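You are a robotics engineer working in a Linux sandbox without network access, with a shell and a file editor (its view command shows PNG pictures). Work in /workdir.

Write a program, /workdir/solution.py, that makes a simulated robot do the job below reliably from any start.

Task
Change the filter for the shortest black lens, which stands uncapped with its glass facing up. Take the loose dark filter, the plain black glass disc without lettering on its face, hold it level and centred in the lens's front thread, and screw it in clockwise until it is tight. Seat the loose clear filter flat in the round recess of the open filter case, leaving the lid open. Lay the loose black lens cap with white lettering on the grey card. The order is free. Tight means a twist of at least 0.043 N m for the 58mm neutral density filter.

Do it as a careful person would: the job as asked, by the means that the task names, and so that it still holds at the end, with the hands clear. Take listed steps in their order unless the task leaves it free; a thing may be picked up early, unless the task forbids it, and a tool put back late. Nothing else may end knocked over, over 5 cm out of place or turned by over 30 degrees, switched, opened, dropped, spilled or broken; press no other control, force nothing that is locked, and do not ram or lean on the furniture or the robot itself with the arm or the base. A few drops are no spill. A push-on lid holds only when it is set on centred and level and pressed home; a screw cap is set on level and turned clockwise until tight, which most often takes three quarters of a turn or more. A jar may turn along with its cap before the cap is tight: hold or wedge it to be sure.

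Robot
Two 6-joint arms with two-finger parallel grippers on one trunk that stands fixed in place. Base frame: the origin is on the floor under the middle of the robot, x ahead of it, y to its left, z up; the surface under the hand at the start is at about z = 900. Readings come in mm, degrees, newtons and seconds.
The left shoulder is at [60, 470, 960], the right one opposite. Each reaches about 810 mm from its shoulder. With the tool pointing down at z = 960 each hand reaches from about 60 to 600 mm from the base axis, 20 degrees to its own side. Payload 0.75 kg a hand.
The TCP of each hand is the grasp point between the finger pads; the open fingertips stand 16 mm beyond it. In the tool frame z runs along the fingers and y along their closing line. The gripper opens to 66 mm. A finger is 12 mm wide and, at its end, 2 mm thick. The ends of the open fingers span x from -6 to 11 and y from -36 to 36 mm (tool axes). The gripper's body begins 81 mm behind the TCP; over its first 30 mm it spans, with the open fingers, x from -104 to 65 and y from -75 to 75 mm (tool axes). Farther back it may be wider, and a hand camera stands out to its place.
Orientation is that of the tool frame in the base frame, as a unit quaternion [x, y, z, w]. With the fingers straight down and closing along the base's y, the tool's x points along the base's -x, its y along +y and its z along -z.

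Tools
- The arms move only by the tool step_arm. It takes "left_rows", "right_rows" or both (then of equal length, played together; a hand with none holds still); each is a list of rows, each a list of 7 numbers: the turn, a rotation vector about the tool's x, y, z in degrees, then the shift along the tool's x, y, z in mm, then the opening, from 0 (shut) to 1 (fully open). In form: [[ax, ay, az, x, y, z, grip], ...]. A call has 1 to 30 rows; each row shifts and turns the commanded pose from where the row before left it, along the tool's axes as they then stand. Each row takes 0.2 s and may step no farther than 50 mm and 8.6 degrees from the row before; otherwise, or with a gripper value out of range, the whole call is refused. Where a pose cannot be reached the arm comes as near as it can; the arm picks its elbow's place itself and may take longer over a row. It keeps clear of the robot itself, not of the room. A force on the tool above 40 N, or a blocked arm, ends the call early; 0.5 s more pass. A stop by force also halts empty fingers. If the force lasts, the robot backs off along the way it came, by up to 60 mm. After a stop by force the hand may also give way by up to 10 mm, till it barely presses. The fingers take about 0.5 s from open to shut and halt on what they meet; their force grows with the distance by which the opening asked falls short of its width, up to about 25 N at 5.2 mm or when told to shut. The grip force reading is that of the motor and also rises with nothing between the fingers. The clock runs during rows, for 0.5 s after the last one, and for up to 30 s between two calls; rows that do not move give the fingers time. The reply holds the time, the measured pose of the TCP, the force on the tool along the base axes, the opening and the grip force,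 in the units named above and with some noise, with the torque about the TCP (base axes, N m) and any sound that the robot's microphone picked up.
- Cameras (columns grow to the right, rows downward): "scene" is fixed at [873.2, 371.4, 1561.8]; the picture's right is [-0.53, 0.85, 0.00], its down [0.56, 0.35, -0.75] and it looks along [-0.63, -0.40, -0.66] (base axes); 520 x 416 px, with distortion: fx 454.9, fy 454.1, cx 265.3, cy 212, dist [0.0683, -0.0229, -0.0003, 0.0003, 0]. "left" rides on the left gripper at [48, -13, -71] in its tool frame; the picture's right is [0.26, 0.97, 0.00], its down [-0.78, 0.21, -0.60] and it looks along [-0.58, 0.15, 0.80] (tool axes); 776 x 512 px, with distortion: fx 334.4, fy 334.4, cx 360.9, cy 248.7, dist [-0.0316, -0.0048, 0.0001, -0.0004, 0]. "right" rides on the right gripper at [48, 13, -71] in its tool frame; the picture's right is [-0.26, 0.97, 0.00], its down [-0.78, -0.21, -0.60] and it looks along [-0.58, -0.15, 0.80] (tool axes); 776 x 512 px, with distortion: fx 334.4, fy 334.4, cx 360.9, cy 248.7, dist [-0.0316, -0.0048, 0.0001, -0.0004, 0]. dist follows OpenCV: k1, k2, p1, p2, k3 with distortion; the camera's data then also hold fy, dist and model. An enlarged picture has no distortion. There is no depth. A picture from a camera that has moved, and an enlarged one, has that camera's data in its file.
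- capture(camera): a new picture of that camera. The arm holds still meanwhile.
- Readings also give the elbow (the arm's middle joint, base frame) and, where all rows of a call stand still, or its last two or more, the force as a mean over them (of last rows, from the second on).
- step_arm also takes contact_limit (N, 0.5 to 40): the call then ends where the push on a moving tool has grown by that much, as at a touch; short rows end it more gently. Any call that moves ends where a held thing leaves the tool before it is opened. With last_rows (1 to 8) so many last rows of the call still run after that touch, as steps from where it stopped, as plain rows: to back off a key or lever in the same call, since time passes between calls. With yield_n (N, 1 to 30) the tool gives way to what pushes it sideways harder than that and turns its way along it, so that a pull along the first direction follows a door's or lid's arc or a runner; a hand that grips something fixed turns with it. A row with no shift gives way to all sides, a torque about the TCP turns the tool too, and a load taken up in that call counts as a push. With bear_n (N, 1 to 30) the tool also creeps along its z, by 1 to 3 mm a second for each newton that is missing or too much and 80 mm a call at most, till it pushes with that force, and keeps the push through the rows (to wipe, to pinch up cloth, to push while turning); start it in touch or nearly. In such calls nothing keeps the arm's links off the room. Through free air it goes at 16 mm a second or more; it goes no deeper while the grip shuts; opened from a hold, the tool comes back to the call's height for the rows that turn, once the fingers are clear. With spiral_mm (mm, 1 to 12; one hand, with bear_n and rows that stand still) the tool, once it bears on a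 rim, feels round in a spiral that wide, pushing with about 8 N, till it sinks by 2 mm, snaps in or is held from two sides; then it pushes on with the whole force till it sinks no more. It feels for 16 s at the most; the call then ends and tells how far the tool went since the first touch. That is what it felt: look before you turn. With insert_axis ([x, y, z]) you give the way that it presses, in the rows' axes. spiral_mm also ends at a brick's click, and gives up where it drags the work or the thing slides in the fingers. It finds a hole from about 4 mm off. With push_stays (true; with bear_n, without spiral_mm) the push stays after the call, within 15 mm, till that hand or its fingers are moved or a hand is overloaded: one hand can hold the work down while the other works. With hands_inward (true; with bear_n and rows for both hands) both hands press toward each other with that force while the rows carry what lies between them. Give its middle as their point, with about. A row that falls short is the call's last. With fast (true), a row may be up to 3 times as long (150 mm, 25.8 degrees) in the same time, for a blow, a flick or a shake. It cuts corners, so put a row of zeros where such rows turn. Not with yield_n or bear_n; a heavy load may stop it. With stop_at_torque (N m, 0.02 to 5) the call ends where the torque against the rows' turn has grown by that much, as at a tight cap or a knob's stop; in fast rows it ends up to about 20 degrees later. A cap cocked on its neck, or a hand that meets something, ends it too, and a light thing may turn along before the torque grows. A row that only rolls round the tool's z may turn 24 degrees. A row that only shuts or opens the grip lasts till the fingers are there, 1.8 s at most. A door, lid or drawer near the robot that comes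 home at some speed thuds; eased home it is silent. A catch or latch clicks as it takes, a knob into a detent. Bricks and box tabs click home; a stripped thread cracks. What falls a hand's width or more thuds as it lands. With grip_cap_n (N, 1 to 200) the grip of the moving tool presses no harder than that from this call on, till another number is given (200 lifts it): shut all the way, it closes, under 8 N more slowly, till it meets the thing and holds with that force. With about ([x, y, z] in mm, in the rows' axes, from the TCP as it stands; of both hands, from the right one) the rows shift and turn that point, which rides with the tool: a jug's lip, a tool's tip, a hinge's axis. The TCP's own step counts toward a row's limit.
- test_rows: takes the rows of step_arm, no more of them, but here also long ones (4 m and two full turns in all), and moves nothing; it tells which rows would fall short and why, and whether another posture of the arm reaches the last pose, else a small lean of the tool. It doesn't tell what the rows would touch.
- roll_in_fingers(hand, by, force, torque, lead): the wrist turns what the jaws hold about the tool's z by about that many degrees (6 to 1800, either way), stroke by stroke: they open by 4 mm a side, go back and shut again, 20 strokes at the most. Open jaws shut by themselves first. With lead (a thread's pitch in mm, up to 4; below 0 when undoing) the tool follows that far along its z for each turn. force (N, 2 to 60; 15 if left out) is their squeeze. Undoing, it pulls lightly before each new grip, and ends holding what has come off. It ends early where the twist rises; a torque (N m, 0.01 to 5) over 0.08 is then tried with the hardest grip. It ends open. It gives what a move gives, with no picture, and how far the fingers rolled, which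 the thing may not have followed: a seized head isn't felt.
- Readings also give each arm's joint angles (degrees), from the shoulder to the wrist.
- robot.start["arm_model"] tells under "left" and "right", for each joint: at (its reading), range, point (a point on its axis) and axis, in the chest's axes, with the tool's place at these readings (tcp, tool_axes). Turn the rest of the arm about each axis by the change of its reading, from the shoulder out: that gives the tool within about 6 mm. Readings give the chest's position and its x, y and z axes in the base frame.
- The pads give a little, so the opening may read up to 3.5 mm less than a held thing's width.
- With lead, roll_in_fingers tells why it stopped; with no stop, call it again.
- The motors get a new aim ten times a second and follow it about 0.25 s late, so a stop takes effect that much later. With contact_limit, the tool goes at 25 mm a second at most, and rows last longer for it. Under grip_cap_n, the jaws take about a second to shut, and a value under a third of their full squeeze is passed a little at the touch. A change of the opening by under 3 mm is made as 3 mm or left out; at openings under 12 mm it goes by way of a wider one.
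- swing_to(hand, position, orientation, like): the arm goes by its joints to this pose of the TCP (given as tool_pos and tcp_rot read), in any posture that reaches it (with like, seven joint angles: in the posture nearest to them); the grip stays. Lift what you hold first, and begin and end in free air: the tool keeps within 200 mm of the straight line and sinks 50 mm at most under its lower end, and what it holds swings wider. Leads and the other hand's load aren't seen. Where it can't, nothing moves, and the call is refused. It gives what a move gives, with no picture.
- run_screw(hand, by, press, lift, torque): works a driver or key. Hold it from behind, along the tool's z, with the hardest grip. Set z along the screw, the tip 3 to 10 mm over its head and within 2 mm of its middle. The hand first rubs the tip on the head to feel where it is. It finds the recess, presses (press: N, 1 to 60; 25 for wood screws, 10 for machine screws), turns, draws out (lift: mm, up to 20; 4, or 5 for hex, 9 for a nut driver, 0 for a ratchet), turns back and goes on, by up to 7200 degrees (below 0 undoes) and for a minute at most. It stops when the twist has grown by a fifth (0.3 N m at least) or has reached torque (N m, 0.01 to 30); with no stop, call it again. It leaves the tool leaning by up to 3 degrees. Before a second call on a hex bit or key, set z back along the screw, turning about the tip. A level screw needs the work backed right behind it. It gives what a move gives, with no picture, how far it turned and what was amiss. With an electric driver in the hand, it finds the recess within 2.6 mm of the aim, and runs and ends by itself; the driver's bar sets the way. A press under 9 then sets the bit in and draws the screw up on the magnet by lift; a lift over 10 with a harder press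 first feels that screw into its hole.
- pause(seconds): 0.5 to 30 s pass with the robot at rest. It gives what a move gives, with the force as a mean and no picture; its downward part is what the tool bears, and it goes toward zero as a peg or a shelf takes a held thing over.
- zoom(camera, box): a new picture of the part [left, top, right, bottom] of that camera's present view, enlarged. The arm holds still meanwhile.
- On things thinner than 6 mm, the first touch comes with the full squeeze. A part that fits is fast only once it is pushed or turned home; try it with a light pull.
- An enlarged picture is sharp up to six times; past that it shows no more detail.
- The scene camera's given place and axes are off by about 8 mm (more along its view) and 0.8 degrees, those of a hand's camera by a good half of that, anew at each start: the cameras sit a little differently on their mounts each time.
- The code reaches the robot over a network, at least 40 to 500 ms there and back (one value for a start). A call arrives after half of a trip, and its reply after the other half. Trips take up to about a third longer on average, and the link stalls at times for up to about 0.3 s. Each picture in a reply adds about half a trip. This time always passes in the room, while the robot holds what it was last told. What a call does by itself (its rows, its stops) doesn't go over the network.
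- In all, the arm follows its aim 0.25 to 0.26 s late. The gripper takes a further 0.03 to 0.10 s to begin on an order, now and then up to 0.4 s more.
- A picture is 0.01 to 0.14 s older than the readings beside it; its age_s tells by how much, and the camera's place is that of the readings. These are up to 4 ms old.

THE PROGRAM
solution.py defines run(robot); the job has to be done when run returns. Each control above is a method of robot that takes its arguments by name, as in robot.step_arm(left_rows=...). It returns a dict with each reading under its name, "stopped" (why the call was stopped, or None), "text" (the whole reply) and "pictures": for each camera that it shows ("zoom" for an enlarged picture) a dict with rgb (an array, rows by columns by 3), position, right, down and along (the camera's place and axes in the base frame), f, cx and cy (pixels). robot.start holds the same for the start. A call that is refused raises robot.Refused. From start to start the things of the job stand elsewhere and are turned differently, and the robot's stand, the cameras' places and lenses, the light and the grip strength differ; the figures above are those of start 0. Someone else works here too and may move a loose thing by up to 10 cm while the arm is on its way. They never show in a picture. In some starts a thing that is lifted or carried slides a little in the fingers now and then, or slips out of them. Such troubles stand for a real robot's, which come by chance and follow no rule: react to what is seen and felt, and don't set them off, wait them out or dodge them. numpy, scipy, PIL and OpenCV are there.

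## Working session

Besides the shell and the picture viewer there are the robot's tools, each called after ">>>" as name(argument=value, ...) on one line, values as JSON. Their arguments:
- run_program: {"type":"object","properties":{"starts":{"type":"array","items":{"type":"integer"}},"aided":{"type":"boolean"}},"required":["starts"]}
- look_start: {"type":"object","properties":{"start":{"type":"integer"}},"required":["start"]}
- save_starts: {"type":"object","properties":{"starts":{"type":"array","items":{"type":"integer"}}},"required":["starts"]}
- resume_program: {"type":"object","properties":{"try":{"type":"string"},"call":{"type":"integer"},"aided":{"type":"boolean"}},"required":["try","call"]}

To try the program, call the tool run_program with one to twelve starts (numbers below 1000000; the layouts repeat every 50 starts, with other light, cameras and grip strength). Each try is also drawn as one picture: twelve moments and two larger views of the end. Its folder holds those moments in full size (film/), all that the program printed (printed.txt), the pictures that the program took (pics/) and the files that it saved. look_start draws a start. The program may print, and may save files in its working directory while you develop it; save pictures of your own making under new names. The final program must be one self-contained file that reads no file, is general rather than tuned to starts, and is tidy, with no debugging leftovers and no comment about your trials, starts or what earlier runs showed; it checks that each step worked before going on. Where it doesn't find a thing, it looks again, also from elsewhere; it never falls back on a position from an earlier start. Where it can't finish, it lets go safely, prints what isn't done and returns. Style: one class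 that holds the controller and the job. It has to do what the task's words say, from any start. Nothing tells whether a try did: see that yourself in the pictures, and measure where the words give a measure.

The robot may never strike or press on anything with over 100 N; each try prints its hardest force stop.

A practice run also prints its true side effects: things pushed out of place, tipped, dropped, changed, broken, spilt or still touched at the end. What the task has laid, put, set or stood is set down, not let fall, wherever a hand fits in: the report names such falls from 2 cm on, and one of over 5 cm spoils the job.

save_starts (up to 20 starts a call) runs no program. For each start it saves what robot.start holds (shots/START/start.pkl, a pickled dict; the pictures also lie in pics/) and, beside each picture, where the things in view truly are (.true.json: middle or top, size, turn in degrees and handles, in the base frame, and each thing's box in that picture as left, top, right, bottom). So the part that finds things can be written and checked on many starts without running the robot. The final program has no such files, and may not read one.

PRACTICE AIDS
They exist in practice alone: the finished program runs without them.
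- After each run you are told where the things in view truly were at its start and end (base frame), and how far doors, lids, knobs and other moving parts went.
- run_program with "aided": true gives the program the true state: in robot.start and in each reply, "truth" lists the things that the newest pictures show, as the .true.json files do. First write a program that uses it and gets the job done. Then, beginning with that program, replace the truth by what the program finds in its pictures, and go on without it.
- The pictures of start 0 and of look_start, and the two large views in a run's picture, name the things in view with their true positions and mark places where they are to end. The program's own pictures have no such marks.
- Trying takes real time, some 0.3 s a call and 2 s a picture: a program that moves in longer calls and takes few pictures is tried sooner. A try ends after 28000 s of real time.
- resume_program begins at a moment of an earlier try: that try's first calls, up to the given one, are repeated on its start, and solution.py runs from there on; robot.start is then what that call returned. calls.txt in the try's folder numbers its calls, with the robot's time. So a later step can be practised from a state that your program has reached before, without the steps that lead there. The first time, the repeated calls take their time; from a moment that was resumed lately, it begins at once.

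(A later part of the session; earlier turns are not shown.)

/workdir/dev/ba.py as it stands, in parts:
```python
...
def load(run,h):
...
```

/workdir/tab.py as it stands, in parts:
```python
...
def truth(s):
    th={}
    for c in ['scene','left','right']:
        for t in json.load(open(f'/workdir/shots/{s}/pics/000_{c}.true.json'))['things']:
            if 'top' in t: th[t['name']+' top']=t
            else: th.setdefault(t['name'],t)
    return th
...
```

```bash
cd /workdir/dev; cat x0.py xcal.py x10.py; cat ../tab.py plot.py
```

```text
# ---- dev helpers
import pickle
np.set_printoptions(suppress=True,linewidth=200,precision=2)
NM={'dark':'58mm neutral density filter','clear':'58mm UV filter','cap':'standard prime front cap','case':'58mm UV filter case','lens':'standard prime lens','card':'plastic grey card'}
class Spy:
    def __init__(s,r): s.r=r; s.start=r.start; s.Refused=r.Refused; s.log=[('start',None,r.start,None)]; s.job=None; s.tag=''
    def __getattr__(s,n):
        def f(**k):
            out=getattr(s.r,n)(**k); s.log.append((n,k,out,dict(tag=s.tag,errors={a.name:a.errors.copy() for a in s.job.arms},q={a.name:a.q.copy() for a in s.job.arms}) if s.job else None)); return out
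        return f
    def save(s): pickle.dump(s.log,open('log.pkl','wb'))
def truth(j,n):
    for t in j.readings.get('truth',[]):
        if t['name']==NM[n] and 'centre' in t: return t
def say(j,a,tag):
    p,A=tool_pose(a,a.q); r=j.readings; h=a.name
    print('%-10s t%5.1f tip'%(tag,r['time_s']),p+A[:,2]*TIP,'tilt',np.degrees(A[:2,2]),'roll %.1f'%a.q[5],'gap',r[h+'_finger_gap'],'gf',r[h+'_grip_force'],'F',np.array(r[h+'_wrist_force']),'M',r[h+'_moment'],r['stopped'] or '')
def extra(r):
    return [l for l in r['text'].split('\n') if not l.startswith(('left','right','chest','time_s'))]
def zoomat(j,a,P,size):
    eye,ax=camera_pose(a,a.q); c=(np.array(P,float)-eye)@ax; u=pixels(a.camera,c); h=min(size*a.camera.f[0]/c[2],255); w=h*776/512
    u=np.clip(u,[w,h],[776-w,512-h]); r=j.robot.zoom(camera=a.name,box=[int(u[0]-w),int(u[1]-h),int(u[0]+w),int(u[1]+h)]); j.readings['truth']=r.get('truth',[])
    return picture(r['pictures']['zoom'])
def tipto(j,a,tip,A,pace=25,within=.6):
    n=j.settle(a,np.array(tip,float)-A[:,2]*TIP,A,pace,within); return n
def inhand(j,a,shape=FILTER):
    p,A=tool_pose(a,a.q); pic=zoomat(j,a,p+A[:,2]*14,42); eye,gaze=camera_mount(a)
    f=fit_outline(pic,shape,(np.array([0.5,0,TIP+2.3])-eye)@gaze,gaze.T@np.diag([-1.,1,-1]),4)
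    if f is None: print('  inhand none'); return
    print('  inhand',eye+gaze@f.centre,'tilt',np.degrees((gaze@f.axes)[:2,2]),'share %.2f'%f.share,truth(j,'dark')); return f
def relax(j,a,n=1,**k):
    aim=a.q+a.lag.mean(0); rows=rows_between(forward(a,a.aim),forward(a,aim)); a.aim=aim; return j.play(a,rows+[np.zeros(6)]*n,**k)
def tr(j,a,*names):
    p,A=tool_pose(a,a.q); zoomat(j,a,p+A[:,2]*20,60)
    print('    truth',[(n,t['centre'],t['yaw'],t['tilt'],t['foot_top_z']) for n in names for t in [truth(j,n)] if t])
def roll(j,a,by,rate=6,**k):
    n=int(np.ceil(abs(by)/rate)); a.aim=a.aim+np.eye(6)[5]*by; return j.play(a,[[0,0,by/n,0,0,0]]*n+[np.zeros(6)]*2,**k)
def setup(robot,s=0):
    spy=Spy(robot); j=FilterChange(spy); spy.job=j; L,R=j.arms
    for a in j.arms: a.errors=np.array(CAL[s,a.name]); j.anchor(a)
    j.move(L,np.array([250,420,1120.]),attitude(0)); return spy,j,L,R
def picknd(j,R,yaw,h=3.0,x=0.5,force=12):
    A=attitude(yaw); nd=np.array([450,-220,0])+x*heading(yaw)
    tipto(j,R,nd+UP*990,A,within=3); tipto(j,R,nd+UP*915,A,within=1.2)
    print(tipto(j,R,nd+UP*(900+h),A,5,.5)); R.grip=0.0; relax(j,R,7,grip_cap_n=force); say(j,R,'shut')
    j.move(R,nd+UP*(990+TIP),A,10); say(j,R,'up'); return inhand(j,R)
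def meanM(j,a,n=6):
    M=[]
    for i in range(n): j.play(a,[np.zeros(6)]); M.append(np.r_[j.readings[a.name+'_wrist_force'],j.readings[a.name+'_moment']])
    return np.mean(M,0)
def rel(j,a):
    p,A=tool_pose(a,a.q); zoomat(j,a,p+A[:,2]*20,60); d,l=truth(j,'dark'),truth(j,'lens')
    return 'rel %d lens %d at %s foot %s tilt %s/%s'%((l['yaw']-d['yaw'])%360,l['yaw'],l['centre'][:2],d['foot_top_z'],d['tilt'],l['tilt'])
def press(j,a,k,n=2):
    aim=a.q+a.lag.mean(0)+k*np.array([0,1.25,.45,0,0,0]); rows=rows_between(forward(a,a.aim),forward(a,aim)); a.aim=aim; return j.play(a,rows+[np.zeros(6)]*n)
def stt(j,R,tag):
    p,A=tool_pose(R,R.q); r=j.readings; print(tag,'t%.0f'%r['time_s'],(p+A[:,2]*TIP).round(1),np.degrees(A[:2,2]).round(1),'q5 %.0f'%R.q[5],'Fz',r['right_wrist_force'][2],'Mz',r['right_moment'][2],rel(j,R),[e[:26] for e in extra(r)] or '')
CAL={(0, 'right'): [-1.035, 0.128, -0.454, 3.964, -0.821, -0.147, 0.433, 0.05, -0.093, -4.27, -3.824, -1.741, 2.191, 0.454, -5.997, -0.281, -0.391, -0.22], (0, 'left'): [0.296, 0.536, -0.193, -1.787, 3.698, -1.043, 0.346, -0.175, -0.027, 10.821, -3.099, 1.795, 1.42, 0.627, -4.521, -0.057, 0.13, -0.026], (2, 'right'): [1.205, 0.797, -0.633, -4.257, -0.285, 2.398, -0.267, -0.614, 0.108, -4.224, 3.862, -1.716, -5.163, 2.893, 3.462, -0.217, -0.549, -0.047], (2, 'left'): [-0.1, 0.03, 0.153, 0.054, -0.599, -2.32, 0.036, -0.242, 0.009, -2.136, -0.624, -0.382, -3.259, -0.071, -1.346, 0.141, -0.005, 0.292], (5, 'right'): [0.049, 0.262, 0.201, 0.008, 0.992, 2.388, 0.175, -0.232, 0.004, 3.925, -0.748, -0.364, -0.73, 0.494, -2.824, -0.233, 0.199, -0.206], (5, 'left'): [-0.116, 0.332, -0.028, 0.824, 2.549, 1.374, 0.026, -0.172, 0.01, 8.647, 1.788, 1.345, 2.919, 8.221, -0.808, 0.604, -0.174, -0.188], (39, 'right'): [-1.221, -0.179, 0.27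, 3.888, -0.411, -3.068, -0.002, -0.048, -0.11, -0.707, -2.262, 0.253, 2.409, 4.73, -3.252, 0.178, -0.281, 0.316], (39, 'left'): [0.191, -0.143, 0.289, -1.014, 0.899, -1.904, 0.102, -0.017, -0.017, 3.371, -1.239, 0.338, -3.38, 2.821, -2.9, 0.15, -0.036, 0.024]}
def run(robot):
    spy,j,L,R=setup(robot)
    st=lambda t:stt(j,R,t)
    try:
        picknd(j,R,40,h=3.8,force=20)
        yaw=47.6+165; A=attitude(yaw); ln=np.array([380,-120,0])+0.3*heading(yaw)
        tipto(j,R,ln+UP*985,A,15,2); tipto(j,R,ln+UP*968.5,A,5,.6); st('near'); stops=0
        j.move(R,ln+UP*(966.5+TIP),A,2); st('touch')
        for k in range(4):
            press(j,R,1.3); st('press')
            for i in range(4):
                s=roll(j,R,82,8,stop_at_torque=0.05); st('%d.%d'%(k,i))
                if s: stops+=1; R.aim=R.q.copy(); press(j,R,1.3)
                if stops>1: break
            if stops>1: break
            relax(j,R); R.grip=1.0; j.play(R,[np.zeros(6)]*3); roll(j,R,-165-R.q[5],22)
            t=truth(j,'lens')['centre']; print(tipto(j,R,[t[0],t[1],966.0],A,3,.6)); R.grip=0.0; relax(j,R,6); st('shut')
    finally: spy.save()
import json,pickle,glob,numpy as np
def truth(s):
    th={}
    for c in ['scene','left','right']:
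        for t in json.load(open(f'/workdir/shots/{s}/pics/000_{c}.true.json'))['things']:
            if 'top' in t: th[t['name']+' top']=t
            else: th.setdefault(t['name'],t)
    return th
if __name__=='__main__':
  names=set()
  for s in range(60):
    th=truth(s); names|=set(th)
    f=lambda n: ('%4d %4d'%tuple(th[n]['centre'][:2]) if n in th else '   ?    ?')
    y=lambda n: ('%4d'%th[n]['yaw'] if n in th else '   ?')
    print('%2d'%s,'lens',f('standard prime lens'),'nd',f('58mm neutral density filter'),'cap',f('standard prime front cap'),'card',f('plastic grey card'),y('plastic grey card'),'uv',f('58mm UV filter'),'case',f('58mm UV filter case'),y('58mm UV filter case'),th['standard prime lens']['foot_top_z'])
  print(names)
import numpy as np,cv2
COL=[(200,0,0),(0,0,220),(0,150,0),(0,140,200),(180,0,180),(90,90,90)]
def plot(series,title='',W=500,H=260,x=None):
    im=np.full((H,W,3),255,np.uint8); a=np.concatenate([np.asarray(s,float) for s in series]); lo,hi=np.nanmin(a),np.nanmax(a); hi=max(hi,lo+1e-6)
    st=10**np.floor(np.log10((hi-lo)/2.5)); st*=5 if (hi-lo)/st>14 else 2 if (hi-lo)/st>8 else 1
    Y=lambda v:H-12-(np.asarray(v)-lo)/(hi-lo)*(H-34)
    for g in np.arange(np.ceil(lo/st)*st,hi,st):
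        cv2.line(im,(40,int(Y(g))),(W,int(Y(g))),(225,225,225)); cv2.putText(im,'%.4g'%round(g,6),(0,int(Y(g))+4),0,.38,(0,0,0))
    for s,c in zip(series,COL*3):
        X=np.arange(len(s)) if x is None else np.asarray(x,float); X=45+(X-X.min())/max(np.ptp(X),1e-9)*(W-55)
        P=np.c_[X,Y(s)]; P=P[np.isfinite(P).all(1)].astype(np.int32); cv2.polylines(im,[P],False,c,1,cv2.LINE_AA)
        for p in P: cv2.circle(im,tuple(map(int,p)),2,c,-1)
    cv2.putText(im,title,(45,13),0,.45,(0,0,0)); return im
def sheet(T,cols,name):
    T=T+[0*T[0]+255]*(-len(T)%cols); cv2.imwrite(name,np.vstack([np.hstack(T[i:i+cols]) for i in range(0,len(T),cols)]))
```

```bash
cd /workdir/dev; cat t1.py t2.py t3.py t5.py x1.py; cat ../mont.py ../gam.py; ls ../runs
```

```text
import sys,pickle,time,warnings; warnings.simplefilter('ignore')
sys.path.insert(0,'/workdir'); from tab import truth
from p1 import *
np.set_printoptions(suppress=True,linewidth=200)
NM={'dark':'58mm neutral density filter','clear':'58mm UV filter','cap':'standard prime front cap','case':'58mm UV filter case','lens':'standard prime lens','card':'plastic grey card'}
from collections import Counter
cnt=Counter(); t=time.time(); let={'cap':[],'dark':[]}
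for s in range(int(sys.argv[2]),int(sys.argv[3])):
    T=truth(s); st=pickle.load(open(f'/workdir/shots/{s}/start.pkl','rb')); line=''
    for c in sys.argv[1].split(','):
        pic=picture(st['pictures'][c]); F=detect(pic,pic.eye,pic.axes,1500 if c=='scene' else 420,1 if c=='scene' else 4); line+=' |'
        for n,f in sorted(F.items()):
            w=pic.axes@f.centre; p=pic.eye+w*(TABLE-pic.eye[2])/w[2]
            e=np.linalg.norm(p[:2]-T[NM[n]]['centre'][:2]) if NM[n] in T else -1
            cnt[c,n]+=1; line+=' %s%s %d %.2f'%('!!' if e>55 else '',n,e,f.share)
            if n in let: let[n].append(f.lettering)
    print(s,line)
print(sorted(cnt.items()),time.time()-t); print({k:np.sort(v).round(3) for k,v in let.items()})
import sys,pickle,time,warnings,os; warnings.simplefilter('ignore')
exec(open('p1.py').read()+open('p2.py').read())
import ba
np.set_printoptions(suppress=True,linewidth=200)
if len(sys.argv)>1: GAMMA=float(sys.argv[1])
def readq(arm,r):
    q=np.array(r[arm.name+'_joint angles'])[JOINTS]; p,R,J=forward(arm,q)
    e=np.append(r[arm.name+'_tool_pos']-p,turned(Rotation.from_quat(r[arm.name+'_tcp_rot']).as_matrix()@R.T))
    return q+np.linalg.solve(J.T@J+np.eye(6),J.T@e)
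for run in ('008_start0','008_start2','008_start5','008_start39'):
    log=pickle.load(open(f'/workdir/runs/{run}/log.pkl','rb'))
    for h in('right','left'):
        arm=new_arm(h,log[0][1]); V=[]; t=time.time(); nf=0;FF=[]
        for name,r,cmd in log:
            if h+'_joint angles' in r: last=r
            if name=='view' and h in r['pictures']:
                q=readq(arm,last); pic=picture(r['pictures'][h]); F=detect(pic,*camera_pose(arm,q),400,4)
                V.append([SimpleNamespace(q=q,fit=f,key=n) for n,f in F.items()])
                if len(FF)<2:
                    f=fit_fingers(pic,*camera_mount(arm),12)
                    if f: FF.append(f)
        K,out,M,m,y,O=pickle.load(open(f'ba_{run}_{h}.pkl','rb'))
        good=[o for o in out if o['sd'][3:].max()<.15]
        print(run,h,'seen',[len(v) for v in V],len(FF),'%.1f'%(time.time()-t))
        V=[v for v in V if v]
        for sub in (V,V[0:7],V[7:14],V[14:21]):
            arm.errors[:]=0; arm.calibrated=False; arm.sightings=sum(sub,[]); arm.fingers=FF[0] if FF else None; t=time.time()
            fit=calibrate(arm); E=[]
            for o in good:
                eye,ax=camera_pose(arm,o['q']); E.append(np.r_[eye[2]-o['pos'][2],np.degrees(np.linalg.norm(ax[2]-o['R'][2]))])
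            E=np.array(E); C=np.linalg.inv(fit.jac.T@fit.jac)[:18,:18]
            print('   n',len(arm.sightings),'marks',(len(fit.x)-18)//2,'z %.2f+-%.2f tilt %.2f'%(E[:,0].mean(),E[:,0].std(),E[:,1].mean()),'cost %.1f'%(2*fit.cost/len(arm.sightings)),arm.errors.round(1),'%.1fs'%(time.time()-t))
import sys,pickle,time,warnings,os; warnings.simplefilter('ignore')
exec(open('p1.py').read()+open('p2.py').read())
import ba
sys.path.insert(0,'/workdir'); from tab import truth
np.set_printoptions(suppress=True,linewidth=200,precision=2)
if len(sys.argv)>1: GAMMA=float(sys.argv[1])
NM={'dark':'nd','clear':'uv','cap':'cap','case':'case','card':'card'}
from collections import defaultdict
R=defaultdict(list)
for run in ('008_start0','008_start2','008_start5','008_start39'):
    log=pickle.load(open(f'/workdir/runs/{run}/log.pkl','rb')); T=truth(int(run.split('start')[1]))
    for h in('right','left'):
        K,out,M,m,y,O=pickle.load(open(f'ba_{run}_{h}.pkl','rb'))
        _,V,_,_,_=ba.load(run,h)
        raws=[r['pictures'][h] for name,r,cmd in log if name=='view' and h in r['pictures']]
        for p,raw in zip(V,raws):
            p.tau=ba.grav(K,p.q); eye,ax=ba.campose(K,p,y,M,m); pic=picture(raw)
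            for n,f in detect(pic,eye,ax,400,1).items():
                P=on_table(O[NM[n]] if n in NM else T['standard prime lens']['centre']); e=eye+ax@f.centre-P; d=np.linalg.norm(P-eye); u=unit(P-eye)
                if np.linalg.norm(e)>30: print('false',run,h,n,e); continue
                s=unit(np.cross(UP,u)); v=np.cross(u,s); nrm=ax@f.axes[:,2]; g=np.cross(s,UP)
                C=f.cover; W=ax@C[:3,:3]@ax.T
                R[n].append([d,f.share,e@u/d*100,e@s,e@v,np.degrees(nrm@g),np.degrees(nrm@s),np.sqrt(u@W@u)/d*100,np.sqrt(v@W@v),np.sqrt(C[3,3]+C[4,4]),int(run.split('start')[1])])
for n,v in R.items():
    v=np.array(v); print(n,len(v),'cols: d share depth% side vert tilt_away tilt_side | sd depth, vert, tilt')
    for lo,hi in((0,200),(200,280),(280,500)):
        w=v[(v[:,0]>lo)&(v[:,0]<=hi)]
        if len(w): print('  ',len(w),np.median(w,0)[:10],'sd',w.std(0)[2:7])
    print('   by start depth',[np.median(v[v[:,10]==s,2]).round(2) for s in(0,2,5,39)],'vert',[np.median(v[v[:,10]==s,4]).round(2) for s in(0,2,5,39)])
import sys,pickle,time,warnings,os; warnings.simplefilter('ignore')
exec(open('p1.py').read()+open('p2.py').read())
np.set_printoptions(suppress=True,linewidth=200,precision=2)
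ALL=pickle.load(open('views.pkl','rb'))
def tile(raw,pic,c,marks,size=45,out=380,g=0.6):
    u=pixels(pic,c); r=size*pic.f[0]/c[2]; k=out/(2*r); A=np.array([[k,0,out/2-k*u[0]],[0,k,out/2-k*u[1]]])
    im=cv2.warpAffine((255*(raw['rgb']/255.)**g).astype(np.uint8),A,(out,out),flags=cv2.INTER_CUBIC)[...,::-1].copy()
    for uv,col in marks:
        for p in uv@A[:,:2].T+A[:,2]: cv2.circle(im,tuple(int(x*8) for x in p),8,col,-1,cv2.LINE_AA,3)
    return im
def sheet(T,cols,name):
    T=T+[0*T[0]]*(-len(T)%cols); cv2.imwrite(name,np.vstack([np.hstack(T[i:i+cols]) for i in range(0,len(T),cols)]))
if __name__=='__main__':
  T=[];U=[]
  for run,h,raw,eye,ax,P,yaw,q in ALL:
    pic=picture(raw); F=detect(pic,eye,ax,400,1)
    if 'lens' in F and np.linalg.norm(F['lens'].centre)<265:
        c=(P['lens']-eye)@ax; T.append(tile(raw,pic,c+30*ax[2],[(outline(pic,SHAPES['lens'],c,ax.T)[0],(0,0,255))],62))
    if 'dark' in F:
        f=F['dark']; e=eye+ax@f.centre-P['dark']
        if np.linalg.norm(e)>7: U.append(tile(raw,pic,f.centre,[(outline(pic,FILTER,f.centre,f.axes)[0],(0,0,255))],50,300))
  print(len(T),len(U)); sheet(T[::2][:8],4,'../v/a.png'); sheet(U[:15],5,'../v/b.png')
def run(robot):
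    spy=Spy(robot); j=FilterChange(spy); spy.job=j; L,R=j.arms
    try:
        for a in j.arms:
            q=a.q.copy(); j.anchor(a); print('anchor moved',a.q-q,'aim-q',a.aim-a.q,j.readings['time_s'])
        j.move(L,np.array([250,520,1120.]),attitude(0))
        for p,yaw,lean in (([400,-250,1000],0,0),([400,-250,940],0,0),([400,-250,925],0,0),([300,-300,1000],60,0),([300,-300,930],60,0),([380,-20,1000],-90,5),([380,-20,990],-90,0),([380,-20,1010],140,10),([520,-60,1000],40,28),([520,-60,930],40,25)):
            p=np.array(p,float); A=attitude(yaw,0)
            if lean:
                h=np.degrees(np.arctan2(p[1]+470,p[0]-60)); A=turn(-lean*heading(h+90))@A
            print(p,yaw,lean)
            for i in range(5):
                j.move(R,p,A); now,f=tool_pose(R,R.q); e=now-p; r=turned(f@A.T)
                print('   ',e,r,'lag',R.lag[0],R.lag[1],j.readings['time_s'])
                if np.linalg.norm(e)<.2 and np.linalg.norm(r)<.2: break
    finally: spy.save()
import sys,cv2,numpy as np
def mont(files,cols,out,scale=1):
    ims=[cv2.imread(f) if isinstance(f,str) else f for f in files]
    h=max(i.shape[0] for i in ims);w=max(i.shape[1] for i in ims)
    rows=(len(ims)+cols-1)//cols
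    M=np.zeros((rows*h,cols*w,3),np.uint8)
    for k,i in enumerate(ims):
        M[k//cols*h:k//cols*h+i.shape[0],k%cols*w:k%cols*w+i.shape[1]]=i
    if scale!=1: M=cv2.resize(M,None,fx=scale,fy=scale,interpolation=cv2.INTER_AREA if scale<1 else cv2.INTER_CUBIC)
    cv2.imwrite(out,M)
if __name__=='__main__':
    mont(sys.argv[4:],int(sys.argv[2]),sys.argv[1],float(sys.argv[3]))
import sys,cv2,numpy as np
from mont import mont
g=float(sys.argv[4])
mont([(255*(cv2.imread(f)/255.)**g).astype(np.uint8) for f in sys.argv[5:]],int(sys.argv[2]),sys.argv[1],float(sys.argv[3]))
004_start0
005_start0
006_start0
007_start0
008_start0
008_start2
008_start39
008_start5
009_start0
010_start0
011_start0
012_start0
013_start0
014_start0
015_start0
016_start0
017_start0
018_start0
```

View /workdir/start0/pics/000_scene.png

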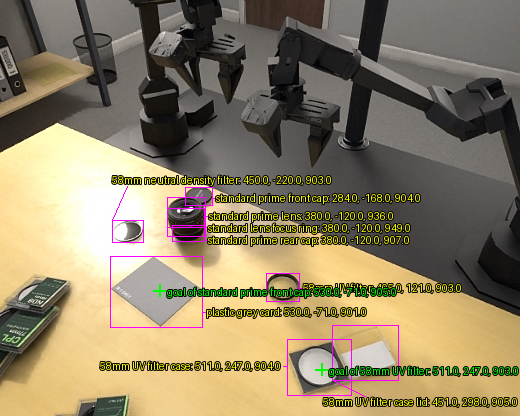

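```bash
cd /workdir; tail -30 runs/018_start0/printed.txt; ls runs/018_start0; python3 - <<'E'
import pickle
log=pickle.load(open('/workdir/runs/018_start0/log.pkl','rb'))
for n,k,o,x in log[1:4]+log[-3:]:
    print(n,list(o.get('pictures',{}).keys()),o.get('truth'))
print(log[-2][2]['text'])
from tab import truth
import numpy as np
N={'dark':'58mm neutral density filter','clear':'58mm UV filter','cap':'standard prime front cap','case':'58mm UV filter case','lens':'standard prime lens','card':'plastic grey card','lid':'58mm UV filter case lid'}
import itertools
D={}
for s in range(50):
    T=truth(s)
    for a,b in itertools.combinations(N,2):
        if N[a] in T and N[b] in T: D.setdefault((a,b),[]).append(np.linalg.norm(np.subtract(T[N[a]]['centre'],T[N[b]]['centre'])[:2]))
for k,v in D.items(): print(k,np.sort(v)[:4].round())
T=truth(0)
for n in N: print(T[N[n]])
E
```

```text
5
shut       t 25.9 tip [ 450.58 -219.61  903.97] tilt [ 0.11 -0.02] roll -6.6 gap 59.2 gf 19.1 F [ 7.   3.8 -0.6] M [-0.08, 0.31, -0.01] 
up         t 29.6 tip [ 449.73 -218.17  991.18] tilt [0.05 0.1 ] roll -6.7 gap 59.2 gf 19.3 F [-0.5 -1.4 -8.2] M [0.31, -0.26, -0.02] 
  inhand [-0.09 -0.11 19.49] tilt [-0.85 -0.12] share 0.79 {'name': '58mm neutral density filter', 'centre': [450.0, -219.0, 991.0], 'size': [60.0, 60.0, 7.0], 'yaw': -90.0, 'tilt': 0, 'foot_top_z': [988.0, 995.0]}
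near t41 [ 380.3 -120.2  968.3] [ 0.1 -0.1] q5 -165 Fz 0.3 Mz 0.04 rel 188 lens -90 at [381.0, -121.0] foot [965.0, 972.0] tilt 0/0 
touch t43 [ 380.3 -120.7  966.5] [ 0.1 -0. ] q5 -165 Fz 8.8 Mz -0.02 rel 188 lens -90 at [381.0, -121.0] foot [963.0, 970.0] tilt 0/0 
press t44 [ 380.3 -120.7  966.5] [0. 0.] q5 -165 Fz 11.7 Mz -0.08 rel 188 lens -90 at [380.0, -121.0] foot [963.0, 970.0] tilt 0/0 
0.0 t49 [ 380.2 -120.6  966.1] [0.1 0. ] q5 -83 Fz 7.1 Mz 0.08 rel 269 lens -90 at [380.0, -121.0] foot [963.0, 970.0] tilt 0/0 
0.1 t52 [ 380.3 -120.9  965.7] [ 0.1 -0. ] q5 -1 Fz 9.3 Mz 0.04 rel 350 lens -91 at [380.0, -121.0] foot [962.0, 970.0] tilt 0/0 
0.2 t56 [ 380.4 -121.1  965.4] [ 0.1 -0. ] q5 81 Fz 12.5 Mz 0.03 rel 72 lens -91 at [380.0, -121.0] foot [962.0, 969.0] tilt 0/0 
0.3 t59 [ 380.3 -121.3  965.3] [-0.  -0.1] q5 163 Fz 8.0 Mz 0.05 rel 154 lens -91 at [380.0, -121.0] foot [962.0, 969.0] tilt 0/0 
1
shut t69 [ 380.3 -121.1  965.8] [-0.  0.] q5 -165 Fz -0.4 Mz 0.01 rel 154 lens -91 at [380.0, -122.0] foot [962.0, 969.0] tilt 0/0 
press t70 [ 380.5 -121.4  965.6] [0. 0.] q5 -165 Fz 12.5 Mz -0.03 rel 154 lens -91 at [380.0, -122.0] foot [962.0, 969.0] tilt 0/0 
1.0 t74 [ 380.6 -121.5  965.5] [0. 0.] q5 -83 Fz 10.6 Mz 0.07 rel 236 lens -91 at [380.0, -122.0] foot [962.0, 969.0] tilt 0/0 
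1.1 t78 [ 380.7 -121.7  965.2] [0. 0.] q5 -2 Fz 11.5 Mz 0.02 rel 317 lens -92 at [380.0, -122.0] foot [962.0, 969.0] tilt 0/0 
1.2 t81 [ 380.6 -121.7  965.1] [-0.1 -0. ] q5 81 Fz 5.9 Mz 0.03 rel 39 lens -92 at [380.0, -122.0] foot [962.0, 969.0] tilt 0/0 
1.3 t85 [ 380.3 -121.5  965. ] [-0.1  0. ] q5 162 Fz 8.4 Mz 0.09 rel 121 lens -92 at [380.0, -122.0] foot [961.0, 969.0] tilt 0/0 
2
shut t96 [ 381.2 -121.7  966.1] [ 0.2 -0. ] q5 -165 Fz 0.3 Mz -0.04 rel 121 lens -92 at [381.0, -123.0] foot [962.0, 969.0] tilt 0/0 
press t97 [ 381.4 -121.7  965.9] [0.3 0. ] q5 -166 Fz 15.4 Mz -0.01 rel 120 lens -92 at [381.0, -123.0] foot [961.0, 969.0] tilt 0/0 
2.0 t102 [ 381.9 -122.1  965.4] [0.3 0.1] q5 -96 Fz 7.7 Mz -0.17 rel 187 lens -95 at [381.0, -122.0] foot [961.0, 968.0] tilt 0/0 ['stopped in row 10 (right h']
2.1 t104 [ 382.3 -122.3  965.5] [0.3 0.2] q5 -92 Fz -0.5 Mz -0.05 rel 183 lens -103 at [382.0, -122.0] foot [961.0, 969.0] tilt 0/0 ['stopped in row 3 (right ha']
calls.txt
film
film.png
log.pkl
pics
printed.txt
solution.py
swing_to [] [{'name': 'standard prime lens', 'centre': [380.0, -120.0, 936.0], 'size': [74.0, 74.0, 55.0], 'yaw': -90.0, 'tilt': 0, 'foot_top_z': [908.0, 963.0]}, {'name': '58mm UV filter', 'centre': [405.0, 121.0, 903.0], 'size': [60.0, 60.0, 7.0], 'yaw': 66.0, 'tilt': 0, 'foot_top_z': [900.0, 907.0]}, {'name': '58mm UV filter case', 'top': [511.0, 247.0, 903.0], 'size': [67.0, 74.0], 'yaw': -131.0}, {'name': 'standard prime front cap', 'centre': [284.0, -168.0, 904.0], 'size': [60.0, 60.0, 8.0], 'yaw': -169.0, 'tilt': 0, 'foot_top_z': [900.0, 908.0]}, {'name': 'plastic grey card', 'centre': [530.0, -71.0, 901.0], 'size': [130.0, 100.0, 2.0], 'yaw': 84.0, 'tilt': 0, 'foot_top_z': [900.0, 902.0]}, {'name': 'standard lens focus ring', 'centre': [380.0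, -120.0, 949.0], 'handles': [[380.0, -120.0, 949.0]], 'moves': 'turns', 'axis': [0.0, 0.0, 1.0], 'pivot': [380.0, -120.0, 949.0], 'now': 0.0, 'shut_open': [0.0, 110.0]}, {'name': 'standard prime rear cap', 'centre': [380.0, -120.0, 907.0], 'size': [67.0, 67.0, 14.0], 'yaw': -90.0, 'tilt': 0, 'foot_top_z': [900.0, 914.0]}, {'name': '58mm neutral density filter', 'centre': [450.0, -220.0, 903.0], 'size': [60.0, 60.0, 7.0], 'yaw': -90.0, 'tilt': 0, 'foot_top_z': [900.0, 907.0]}, {'name': '58mm UV filter case lid', 'centre': [451.0, 298.0, 905.0], 'handles': [[422.0, 324.0, 911.0]], 'moves': 'turns', 'axis': [-0.65, -0.76, 0.0], 'pivot': [482.0, 272.0, 907.0], 'now': 175.0, 'shut_open': [0.0, 175.0]}, {'name': '58mm UV filter case', 'centre': [511.0, 247.0, 904.0], 'size': [71.0, 78.0, 7.0], 'yaw': -131.0, 'tilt': 0, 'foot_top_z': [900.0, 907.0]}]
swing_to [] [{'name': 'standard prime lens', 'centre': [380.0, -120.0, 936.0], 'size': [74.0, 74.0, 55.0], 'yaw': -90.0, 'tilt': 0, 'foot_top_z': [908.0, 963.0]}, {'name': '58mm UV filter', 'centre': [405.0, 121.0, 903.0], 'size': [60.0, 60.0, 7.0], 'yaw': 66.0, 'tilt': 0, 'foot_top_z': [900.0, 907.0]}, {'name': '58mm UV filter case', 'top': [511.0, 247.0, 903.0], 'size': [67.0, 74.0], 'yaw': -131.0}, {'name': 'standard prime front cap', 'centre': [284.0, -168.0, 904.0], 'size': [60.0, 60.0, 8.0], 'yaw': -169.0, 'tilt': 0, 'foot_top_z': [900.0, 908.0]}, {'name': 'plastic grey card', 'centre': [530.0, -71.0, 901.0], 'size': [130.0, 100.0, 2.0], 'yaw': 84.0, 'tilt': 0, 'foot_top_z': [900.0, 902.0]}, {'name': 'standard lens focus ring', 'centre': [380.0, -120.0, 949.0], 'handles': [[380.0, -120.0, 949.0]], 'moves': 'turns', 'axis': [0.0, 0.0, 1.0], 'pivot': [380.0, -120.0, 949.0], 'now': 0.0, 'shut_open': [0.0, 110.0]}, {'name': 'standard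 prime rear cap', 'centre': [380.0, -120.0, 907.0], 'size': [67.0, 67.0, 14.0], 'yaw': -90.0, 'tilt': 0, 'foot_top_z': [900.0, 914.0]}, {'name': '58mm neutral density filter', 'centre': [450.0, -220.0, 903.0], 'size': [60.0, 60.0, 7.0], 'yaw': -90.0, 'tilt': 0, 'foot_top_z': [900.0, 907.0]}, {'name': '58mm UV filter case lid', 'centre': [451.0, 298.0, 905.0], 'handles': [[422.0, 324.0, 911.0]], 'moves': 'turns', 'axis': [-0.65, -0.76, 0.0], 'pivot': [482.0, 272.0, 907.0], 'now': 175.0, 'shut_open': [0.0, 175.0]}, {'name': '58mm UV filter case', 'centre': [511.0, 247.0, 904.0], 'size': [71.0, 78.0, 7.0], 'yaw': -131.0, 'tilt': 0, 'foot_top_z': [900.0, 907.0]}]
step_arm [] [{'name': 'standard prime lens', 'centre': [380.0, -120.0, 936.0], 'size': [74.0, 74.0, 55.0], 'yaw': -90.0, 'tilt': 0, 'foot_top_z': [908.0, 963.0]}, {'name': '58mm UV filter', 'centre': [405.0, 121.0, 903.0], 'size': [60.0, 60.0, 7.0], 'yaw': 66.0, 'tilt': 0, 'foot_top_z': [900.0, 907.0]}, {'name': '58mm UV filter case', 'top': [511.0, 247.0, 903.0], 'size': [67.0, 74.0], 'yaw': -131.0}, {'name': 'standard prime front cap', 'centre': [284.0, -168.0, 904.0], 'size': [60.0, 60.0, 8.0], 'yaw': -169.0, 'tilt': 0, 'foot_top_z': [900.0, 908.0]}, {'name': 'plastic grey card', 'centre': [530.0, -71.0, 901.0], 'size': [130.0, 100.0, 2.0], 'yaw': 84.0, 'tilt': 0, 'foot_top_z': [900.0, 902.0]}, {'name': 'standard lens focus ring', 'centre': [380.0, -120.0, 949.0], 'handles': [[380.0, -120.0, 949.0]], 'moves': 'turns', 'axis': [0.0, 0.0, 1.0], 'pivot': [380.0, -120.0, 949.0], 'now': 0.0, 'shut_open': [0.0, 110.0]}, {'name': 'standard prime rear cap', 'centre': [380.0, -120.0, 907.0], 'size': [67.0, 67.0, 14.0], 'yaw': -90.0, 'tilt': 0, 'foot_top_z': [900.0, 914.0]}, {'name': '58mm UV filter case lid', 'centre': [451.0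, 298.0, 905.0], 'handles': [[422.0, 324.0, 911.0]], 'moves': 'turns', 'axis': [-0.65, -0.76, 0.0], 'pivot': [482.0, 272.0, 907.0], 'now': 175.0, 'shut_open': [0.0, 175.0]}, {'name': '58mm neutral density filter', 'centre': [450.0, -220.0, 903.0], 'size': [60.0, 60.0, 7.0], 'yaw': -90.0, 'tilt': 0, 'foot_top_z': [900.0, 907.0]}, {'name': '58mm UV filter case', 'centre': [511.0, 247.0, 904.0], 'size': [71.0, 78.0, 7.0], 'yaw': -131.0, 'tilt': 0, 'foot_top_z': [900.0, 907.0]}]
step_arm [] [{'name': 'standard prime lens', 'centre': [382.0, -122.0, 936.0], 'size': [74.0, 74.0, 55.0], 'yaw': -104.0, 'tilt': 0, 'foot_top_z': [908.0, 964.0]}, {'name': '58mm UV filter', 'centre': [405.0, 121.0, 903.0], 'size': [60.0, 60.0, 7.0], 'yaw': 66.0, 'tilt': 0, 'foot_top_z': [900.0, 907.0]}, {'name': '58mm UV filter case', 'top': [511.0, 247.0, 903.0], 'size': [67.0, 74.0], 'yaw': -131.0}, {'name': 'standard prime front cap', 'centre': [284.0, -168.0, 904.0], 'size': [60.0, 60.0, 8.0], 'yaw': -169.0, 'tilt': 0, 'foot_top_z': [900.0, 908.0]}, {'name': 'plastic grey card', 'centre': [530.0, -71.0, 901.0], 'size': [130.0, 100.0, 2.0], 'yaw': 84.0, 'tilt': 0, 'foot_top_z': [900.0, 902.0]}, {'name': '58mm neutral density filter', 'centre': [382.0, -122.0, 965.0], 'size': [60.0, 60.0, 7.0], 'yaw': 74.0, 'tilt': 0, 'foot_top_z': [961.0, 969.0]}, {'name': 'standard lens focus ring', 'centre': [382.0, -122.0, 949.0], 'handles': [[382.0, -122.0, 949.0]], 'moves': 'turns', 'axis': [0.0, 0.0, 1.0], 'pivot': [382.0, -122.0, 949.0], 'now': 0.0, 'shut_open': [0.0, 110.0]}, {'name': 'standard prime focus switch', 'centre': [377.0, -160.0, 931.0], 'handles': [[377.0, -161.0, 931.0]], 'moves': 'slides', 'axis': [1.0, -0.06, 0.0], 'now': 0.0, 'shut_open': [0.0, 4.0]}, {'name': 'standard prime rear cap', 'centre':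 [382.0, -122.0, 907.0], 'size': [67.0, 67.0, 14.0], 'yaw': -104.0, 'tilt': 0, 'foot_top_z': [900.0, 914.0]}, {'name': '58mm neutral density filter case lid', 'centre': [650.0, -227.0, 922.0], 'handles': [[687.0, -215.0, 930.0]], 'moves': 'turns', 'axis': [0.33, -0.95, 0.0], 'pivot': [616.0, -239.0, 907.0], 'now': -0.0, 'shut_open': [0.0, 175.0]}, {'name': '58mm neutral density filter case', 'centre': [652.0, -227.0, 913.0], 'size': [71.0, 78.0, 7.0], 'yaw': -71.0, 'tilt': 15, 'foot_top_z': [900.0, 927.0]}, {'name': '58mm UV filter case lid', 'centre': [451.0, 298.0, 905.0], 'handles': [[422.0, 324.0, 911.0]], 'moves': 'turns', 'axis': [-0.65, -0.76, 0.0], 'pivot': [482.0, 272.0, 907.0], 'now': 175.0, 'shut_open': [0.0, 175.0]}, {'name': '77mm polarizing filter case lid', 'centre': [711.0, -205.0, 923.0], 'handles': [[757.0, -189.0, 931.0]], 'moves': 'turns', 'axis': [0.33, -0.95, 0.0], 'pivot': [667.0, -220.0, 907.0], 'now': -0.0, 'shut_open': [0.0, 175.0]}, {'name': '77mm polarizer ring', 'centre': [711.0, -205.0, 920.0], 'handles': [[711.0, -205.0, 920.0]], 'moves': 'turns', 'axis': [-0.21, -0.07, 0.98], 'pivot': [711.0, -205.0, 919.0], 'now': -0.0, 'shut_open': [0.0, 360.0]}, {'name': '77mm polarizing filter', 'centre': [712.0, -205.0, 916.0], 'size': [79.0, 79.0, 5.0], 'yaw': -56.0, 'tilt': 13, 'foot_top_z': [903.0, 929.0]}, {'name': '77mm polarizing filter case', 'centre': [713.0, -205.0, 914.0], 'size': [90.0, 97.0, 7.0], 'yaw': -71.0, 'tilt': 13, 'foot_top_z': [900.0, 928.0]}]
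zoom ['zoom'] [{'name': 'standard prime lens', 'centre': [382.0, -122.0, 936.0], 'size': [74.0, 74.0, 55.0], 'yaw': -103.0, 'tilt': 0, 'foot_top_z': [908.0, 964.0]}, {'name': '58mm UV filter', 'centre': [405.0, 121.0, 903.0], 'size': [60.0, 60.0, 7.0], 'yaw': 66.0, 'tilt': 0, 'foot_top_z': [900.0, 907.0]}, {'name': '58mm UV filter case', 'top': [511.0, 247.0, 903.0], 'size': [67.0, 74.0], 'yaw': -131.0}, {'name': 'standard prime front cap', 'centre': [284.0, -168.0, 904.0], 'size': [60.0, 60.0, 8.0], 'yaw': -169.0, 'tilt': 0, 'foot_top_z': [900.0, 908.0]}, {'name': 'plastic grey card', 'centre': [530.0, -71.0, 901.0], 'size': [130.0, 100.0, 2.0], 'yaw': 84.0, 'tilt': 0, 'foot_top_z': [900.0, 902.0]}, {'name': '58mm neutral density filter', 'centre': [381.0, -122.0, 965.0], 'size': [60.0, 60.0, 7.0], 'yaw': 74.0, 'tilt': 0, 'foot_top_z': [961.0, 969.0]}, {'name': 'standard lens focus ring', 'centre': [382.0, -122.0, 949.0], 'handles': [[382.0, -122.0, 949.0]], 'moves': 'turns', 'axis': [0.0, 0.0, 1.0], 'pivot': [382.0, -122.0, 949.0], 'now': 0.0, 'shut_open': [0.0, 110.0]}, {'name': 'standard prime focus switch', 'centre': [377.0, -160.0, 931.0], 'handles': [[377.0, -161.0, 931.0]], 'moves': 'slides', 'axis': [1.0, -0.06, 0.0], 'now': -0.0, 'shut_open': [0.0, 4.0]}, {'name': 'standard prime rear cap', 'centre': [382.0, -122.0, 907.0], 'size': [67.0, 67.0, 14.0], 'yaw': -103.0, 'tilt': 0, 'foot_top_z': [900.0, 914.0]}, {'name': '58mm neutral density filter case lid', 'centre': [650.0, -227.0, 922.0], 'handles': [[687.0, -215.0, 930.0]], 'moves': 'turns', 'axis': [0.33, -0.95, 0.0], 'pivot': [616.0, -239.0, 907.0], 'now': -0.0, 'shut_open': [0.0, 175.0]}, {'name': '58mm neutral density filter case', 'centre': [652.0, -227.0, 913.0], 'size': [71.0, 78.0, 7.0], 'yaw': -71.0,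 'tilt': 15, 'foot_top_z': [900.0, 927.0]}, {'name': '58mm UV filter case lid', 'centre': [451.0, 298.0, 905.0], 'handles': [[422.0, 324.0, 911.0]], 'moves': 'turns', 'axis': [-0.65, -0.76, 0.0], 'pivot': [482.0, 272.0, 907.0], 'now': 175.0, 'shut_open': [0.0, 175.0]}, {'name': '77mm polarizing filter case lid', 'centre': [711.0, -205.0, 923.0], 'handles': [[757.0, -189.0, 931.0]], 'moves': 'turns', 'axis': [0.33, -0.95, 0.0], 'pivot': [667.0, -220.0, 907.0], 'now': -0.0, 'shut_open': [0.0, 175.0]}, {'name': '77mm polarizer ring', 'centre': [711.0, -205.0, 920.0], 'handles': [[711.0, -205.0, 920.0]], 'moves': 'turns', 'axis': [-0.21, -0.07, 0.98], 'pivot': [711.0, -205.0, 919.0], 'now': -0.0, 'shut_open': [0.0, 360.0]}, {'name': '77mm polarizing filter', 'centre': [712.0, -205.0, 916.0], 'size': [79.0, 79.0, 5.0], 'yaw': -56.0, 'tilt': 13, 'foot_top_z': [903.0, 929.0]}, {'name': '77mm polarizing filter case', 'centre': [713.0, -205.0, 914.0], 'size': [90.0, 97.0, 7.0], 'yaw': -71.0, 'tilt': 13, 'foot_top_z': [900.0, 928.0]}]
step_arm [] [{'name': 'standard prime lens', 'centre': [381.0, -122.0, 936.0], 'size': [74.0, 74.0, 55.0], 'yaw': -103.0, 'tilt': 0, 'foot_top_z': [908.0, 964.0]}, {'name': '58mm UV filter', 'centre': [405.0, 121.0, 903.0], 'size': [60.0, 60.0, 7.0], 'yaw': 66.0, 'tilt': 0, 'foot_top_z': [900.0, 907.0]}, {'name': '58mm UV filter case', 'top': [511.0, 247.0, 903.0], 'size': [67.0, 74.0], 'yaw': -131.0}, {'name': 'standard prime front cap', 'centre': [284.0, -168.0, 904.0], 'size': [60.0, 60.0, 8.0], 'yaw': -169.0, 'tilt': 0, 'foot_top_z': [900.0, 908.0]}, {'name': 'plastic grey card', 'centre': [530.0, -71.0, 901.0], 'size': [130.0, 100.0, 2.0], 'yaw': 84.0, 'tilt': 0, 'foot_top_z': [900.0, 902.0]}, {'name': '58mm neutral density filter', 'centre': [381.0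, -123.0, 965.0], 'size': [60.0, 60.0, 7.0], 'yaw': 74.0, 'tilt': 0, 'foot_top_z': [961.0, 969.0]}, {'name': 'standard lens focus ring', 'centre': [381.0, -122.0, 949.0], 'handles': [[381.0, -122.0, 949.0]], 'moves': 'turns', 'axis': [0.0, 0.0, 1.0], 'pivot': [381.0, -122.0, 949.0], 'now': 0.0, 'shut_open': [0.0, 110.0]}, {'name': 'standard prime focus switch', 'centre': [377.0, -160.0, 931.0], 'handles': [[377.0, -161.0, 931.0]], 'moves': 'slides', 'axis': [1.0, -0.05, 0.0], 'now': -0.0, 'shut_open': [0.0, 4.0]}, {'name': 'standard prime rear cap', 'centre': [382.0, -122.0, 907.0], 'size': [67.0, 67.0, 14.0], 'yaw': -103.0, 'tilt': 0, 'foot_top_z': [900.0, 915.0]}, {'name': '58mm neutral density filter case lid', 'centre': [650.0, -227.0, 922.0], 'handles': [[687.0, -215.0, 930.0]], 'moves': 'turns', 'axis': [0.33, -0.95, 0.0], 'pivot': [616.0, -239.0, 907.0], 'now': -0.0, 'shut_open': [0.0, 175.0]}, {'name': '58mm neutral density filter case', 'centre': [652.0, -227.0, 913.0], 'size': [71.0, 78.0, 7.0], 'yaw': -71.0, 'tilt': 15, 'foot_top_z': [900.0, 927.0]}, {'name': '58mm UV filter case lid', 'centre': [451.0, 298.0, 905.0], 'handles': [[422.0, 324.0, 911.0]], 'moves': 'turns', 'axis': [-0.65, -0.76, 0.0], 'pivot': [482.0, 272.0, 907.0], 'now': 175.0, 'shut_open': [0.0, 175.0]}, {'name': '77mm polarizing filter case lid', 'centre': [711.0, -205.0, 923.0], 'handles': [[757.0, -189.0, 931.0]], 'moves': 'turns', 'axis': [0.33, -0.95, 0.0], 'pivot': [667.0, -220.0, 907.0], 'now': -0.0, 'shut_open': [0.0, 175.0]}, {'name': '77mm polarizer ring', 'centre': [711.0, -205.0, 920.0], 'handles': [[711.0, -205.0, 920.0]], 'moves': 'turns', 'axis': [-0.21, -0.07, 0.98], 'pivot': [711.0, -205.0, 919.0], 'now': -0.0, 'shut_open': [0.0, 360.0]}, {'name': '77mm polarizing filter', 'centre':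 [712.0, -205.0, 916.0], 'size': [79.0, 79.0, 5.0], 'yaw': -56.0, 'tilt': 13, 'foot_top_z': [903.0, 929.0]}, {'name': '77mm polarizing filter case', 'centre': [713.0, -205.0, 914.0], 'size': [90.0, 97.0, 7.0], 'yaw': -71.0, 'tilt': 13, 'foot_top_z': [900.0, 928.0]}]
1.34 times; it has an f, cx and cy of its own
('dark', 'clear') [281. 284. 284. 284.]
('dark', 'cap') [71. 72. 72. 75.]
('dark', 'case') [323. 337. 365. 377.]
('dark', 'lens') [122. 122. 122. 122.]
('dark', 'card') [134. 154. 166. 169.]
('dark', 'lid') [272. 311. 359. 362.]
('clear', 'cap') [225. 234. 254. 298.]
('clear', 'case') [110. 122. 123. 124.]
('clear', 'lens') [175. 175. 176. 177.]
('clear', 'card') [ 98. 132. 136. 139.]
('clear', 'lid') [ 83. 100. 102. 109.]
('cap', 'case') [355. 360. 407. 411.]
('cap', 'lens') [ 87. 101. 104. 105.]
('cap', 'card') [226. 236. 244. 248.]
('cap', 'lid') [319. 360. 363. 370.]
('case', 'lens') [249. 259. 295. 298.]
('case', 'card') [141. 145. 160. 161.]
('case', 'lid') [78. 78. 78. 78.]
('lens', 'card') [123. 134. 136. 144.]
('lens', 'lid') [216. 259. 266. 278.]
('card', 'lid') [ 81.  83.  99. 102.]
{'name': '58mm neutral density filter', 'centre': [450.0, -220.0, 903.0], 'size': [60.0, 60.0, 7.0], 'yaw': -90.0, 'tilt': 0, 'foot_top_z': [900.0, 907.0], 'box': [112, 220, 143, 242]}
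{'name': '58mm UV filter', 'centre': [405.0, 121.0, 903.0], 'size': [60.0, 60.0, 7.0], 'yaw': 66.0, 'tilt': 0, 'foot_top_z': [900.0, 907.0], 'box': [266, 273, 299, 301]}
{'name': 'standard prime front cap', 'centre': [284.0, -168.0, 904.0], 'size': [60.0, 60.0, 8.0], 'yaw': -169.0, 'tilt': 0, 'foot_top_z': [900.0, 908.0], 'box': [185, 187, 212, 205]}
{'name': '58mm UV filter case', 'centre': [511.0, 247.0, 904.0], 'size': [71.0, 78.0, 7.0], 'yaw': -131.0, 'tilt': 0, 'foot_top_z': [900.0, 907.0], 'box': [287, 339, 351, 395]}
{'name': 'standard prime lens', 'centre': [380.0, -120.0, 936.0], 'size': [74.0, 74.0, 55.0], 'yaw': -90.0, 'tilt': 0, 'foot_top_z': [908.0, 963.0], 'box': [167, 197, 205, 236]}
{'name': 'plastic grey card', 'centre': [530.0, -71.0, 901.0], 'size': [130.0, 100.0, 2.0], 'yaw': 84.0, 'tilt': 0, 'foot_top_z': [900.0, 902.0], 'box': [110, 256, 202, 327]}
{'name': '58mm UV filter case lid', 'centre': [451.0, 298.0, 905.0], 'handles': [[422.0, 324.0, 911.0]], 'moves': 'turns', 'axis': [-0.65, -0.76, 0.0], 'pivot': [482.0, 272.0, 907.0], 'now': 175.0, 'shut_open': [0.0, 175.0], 'box': [332, 325, 398, 380]}
```

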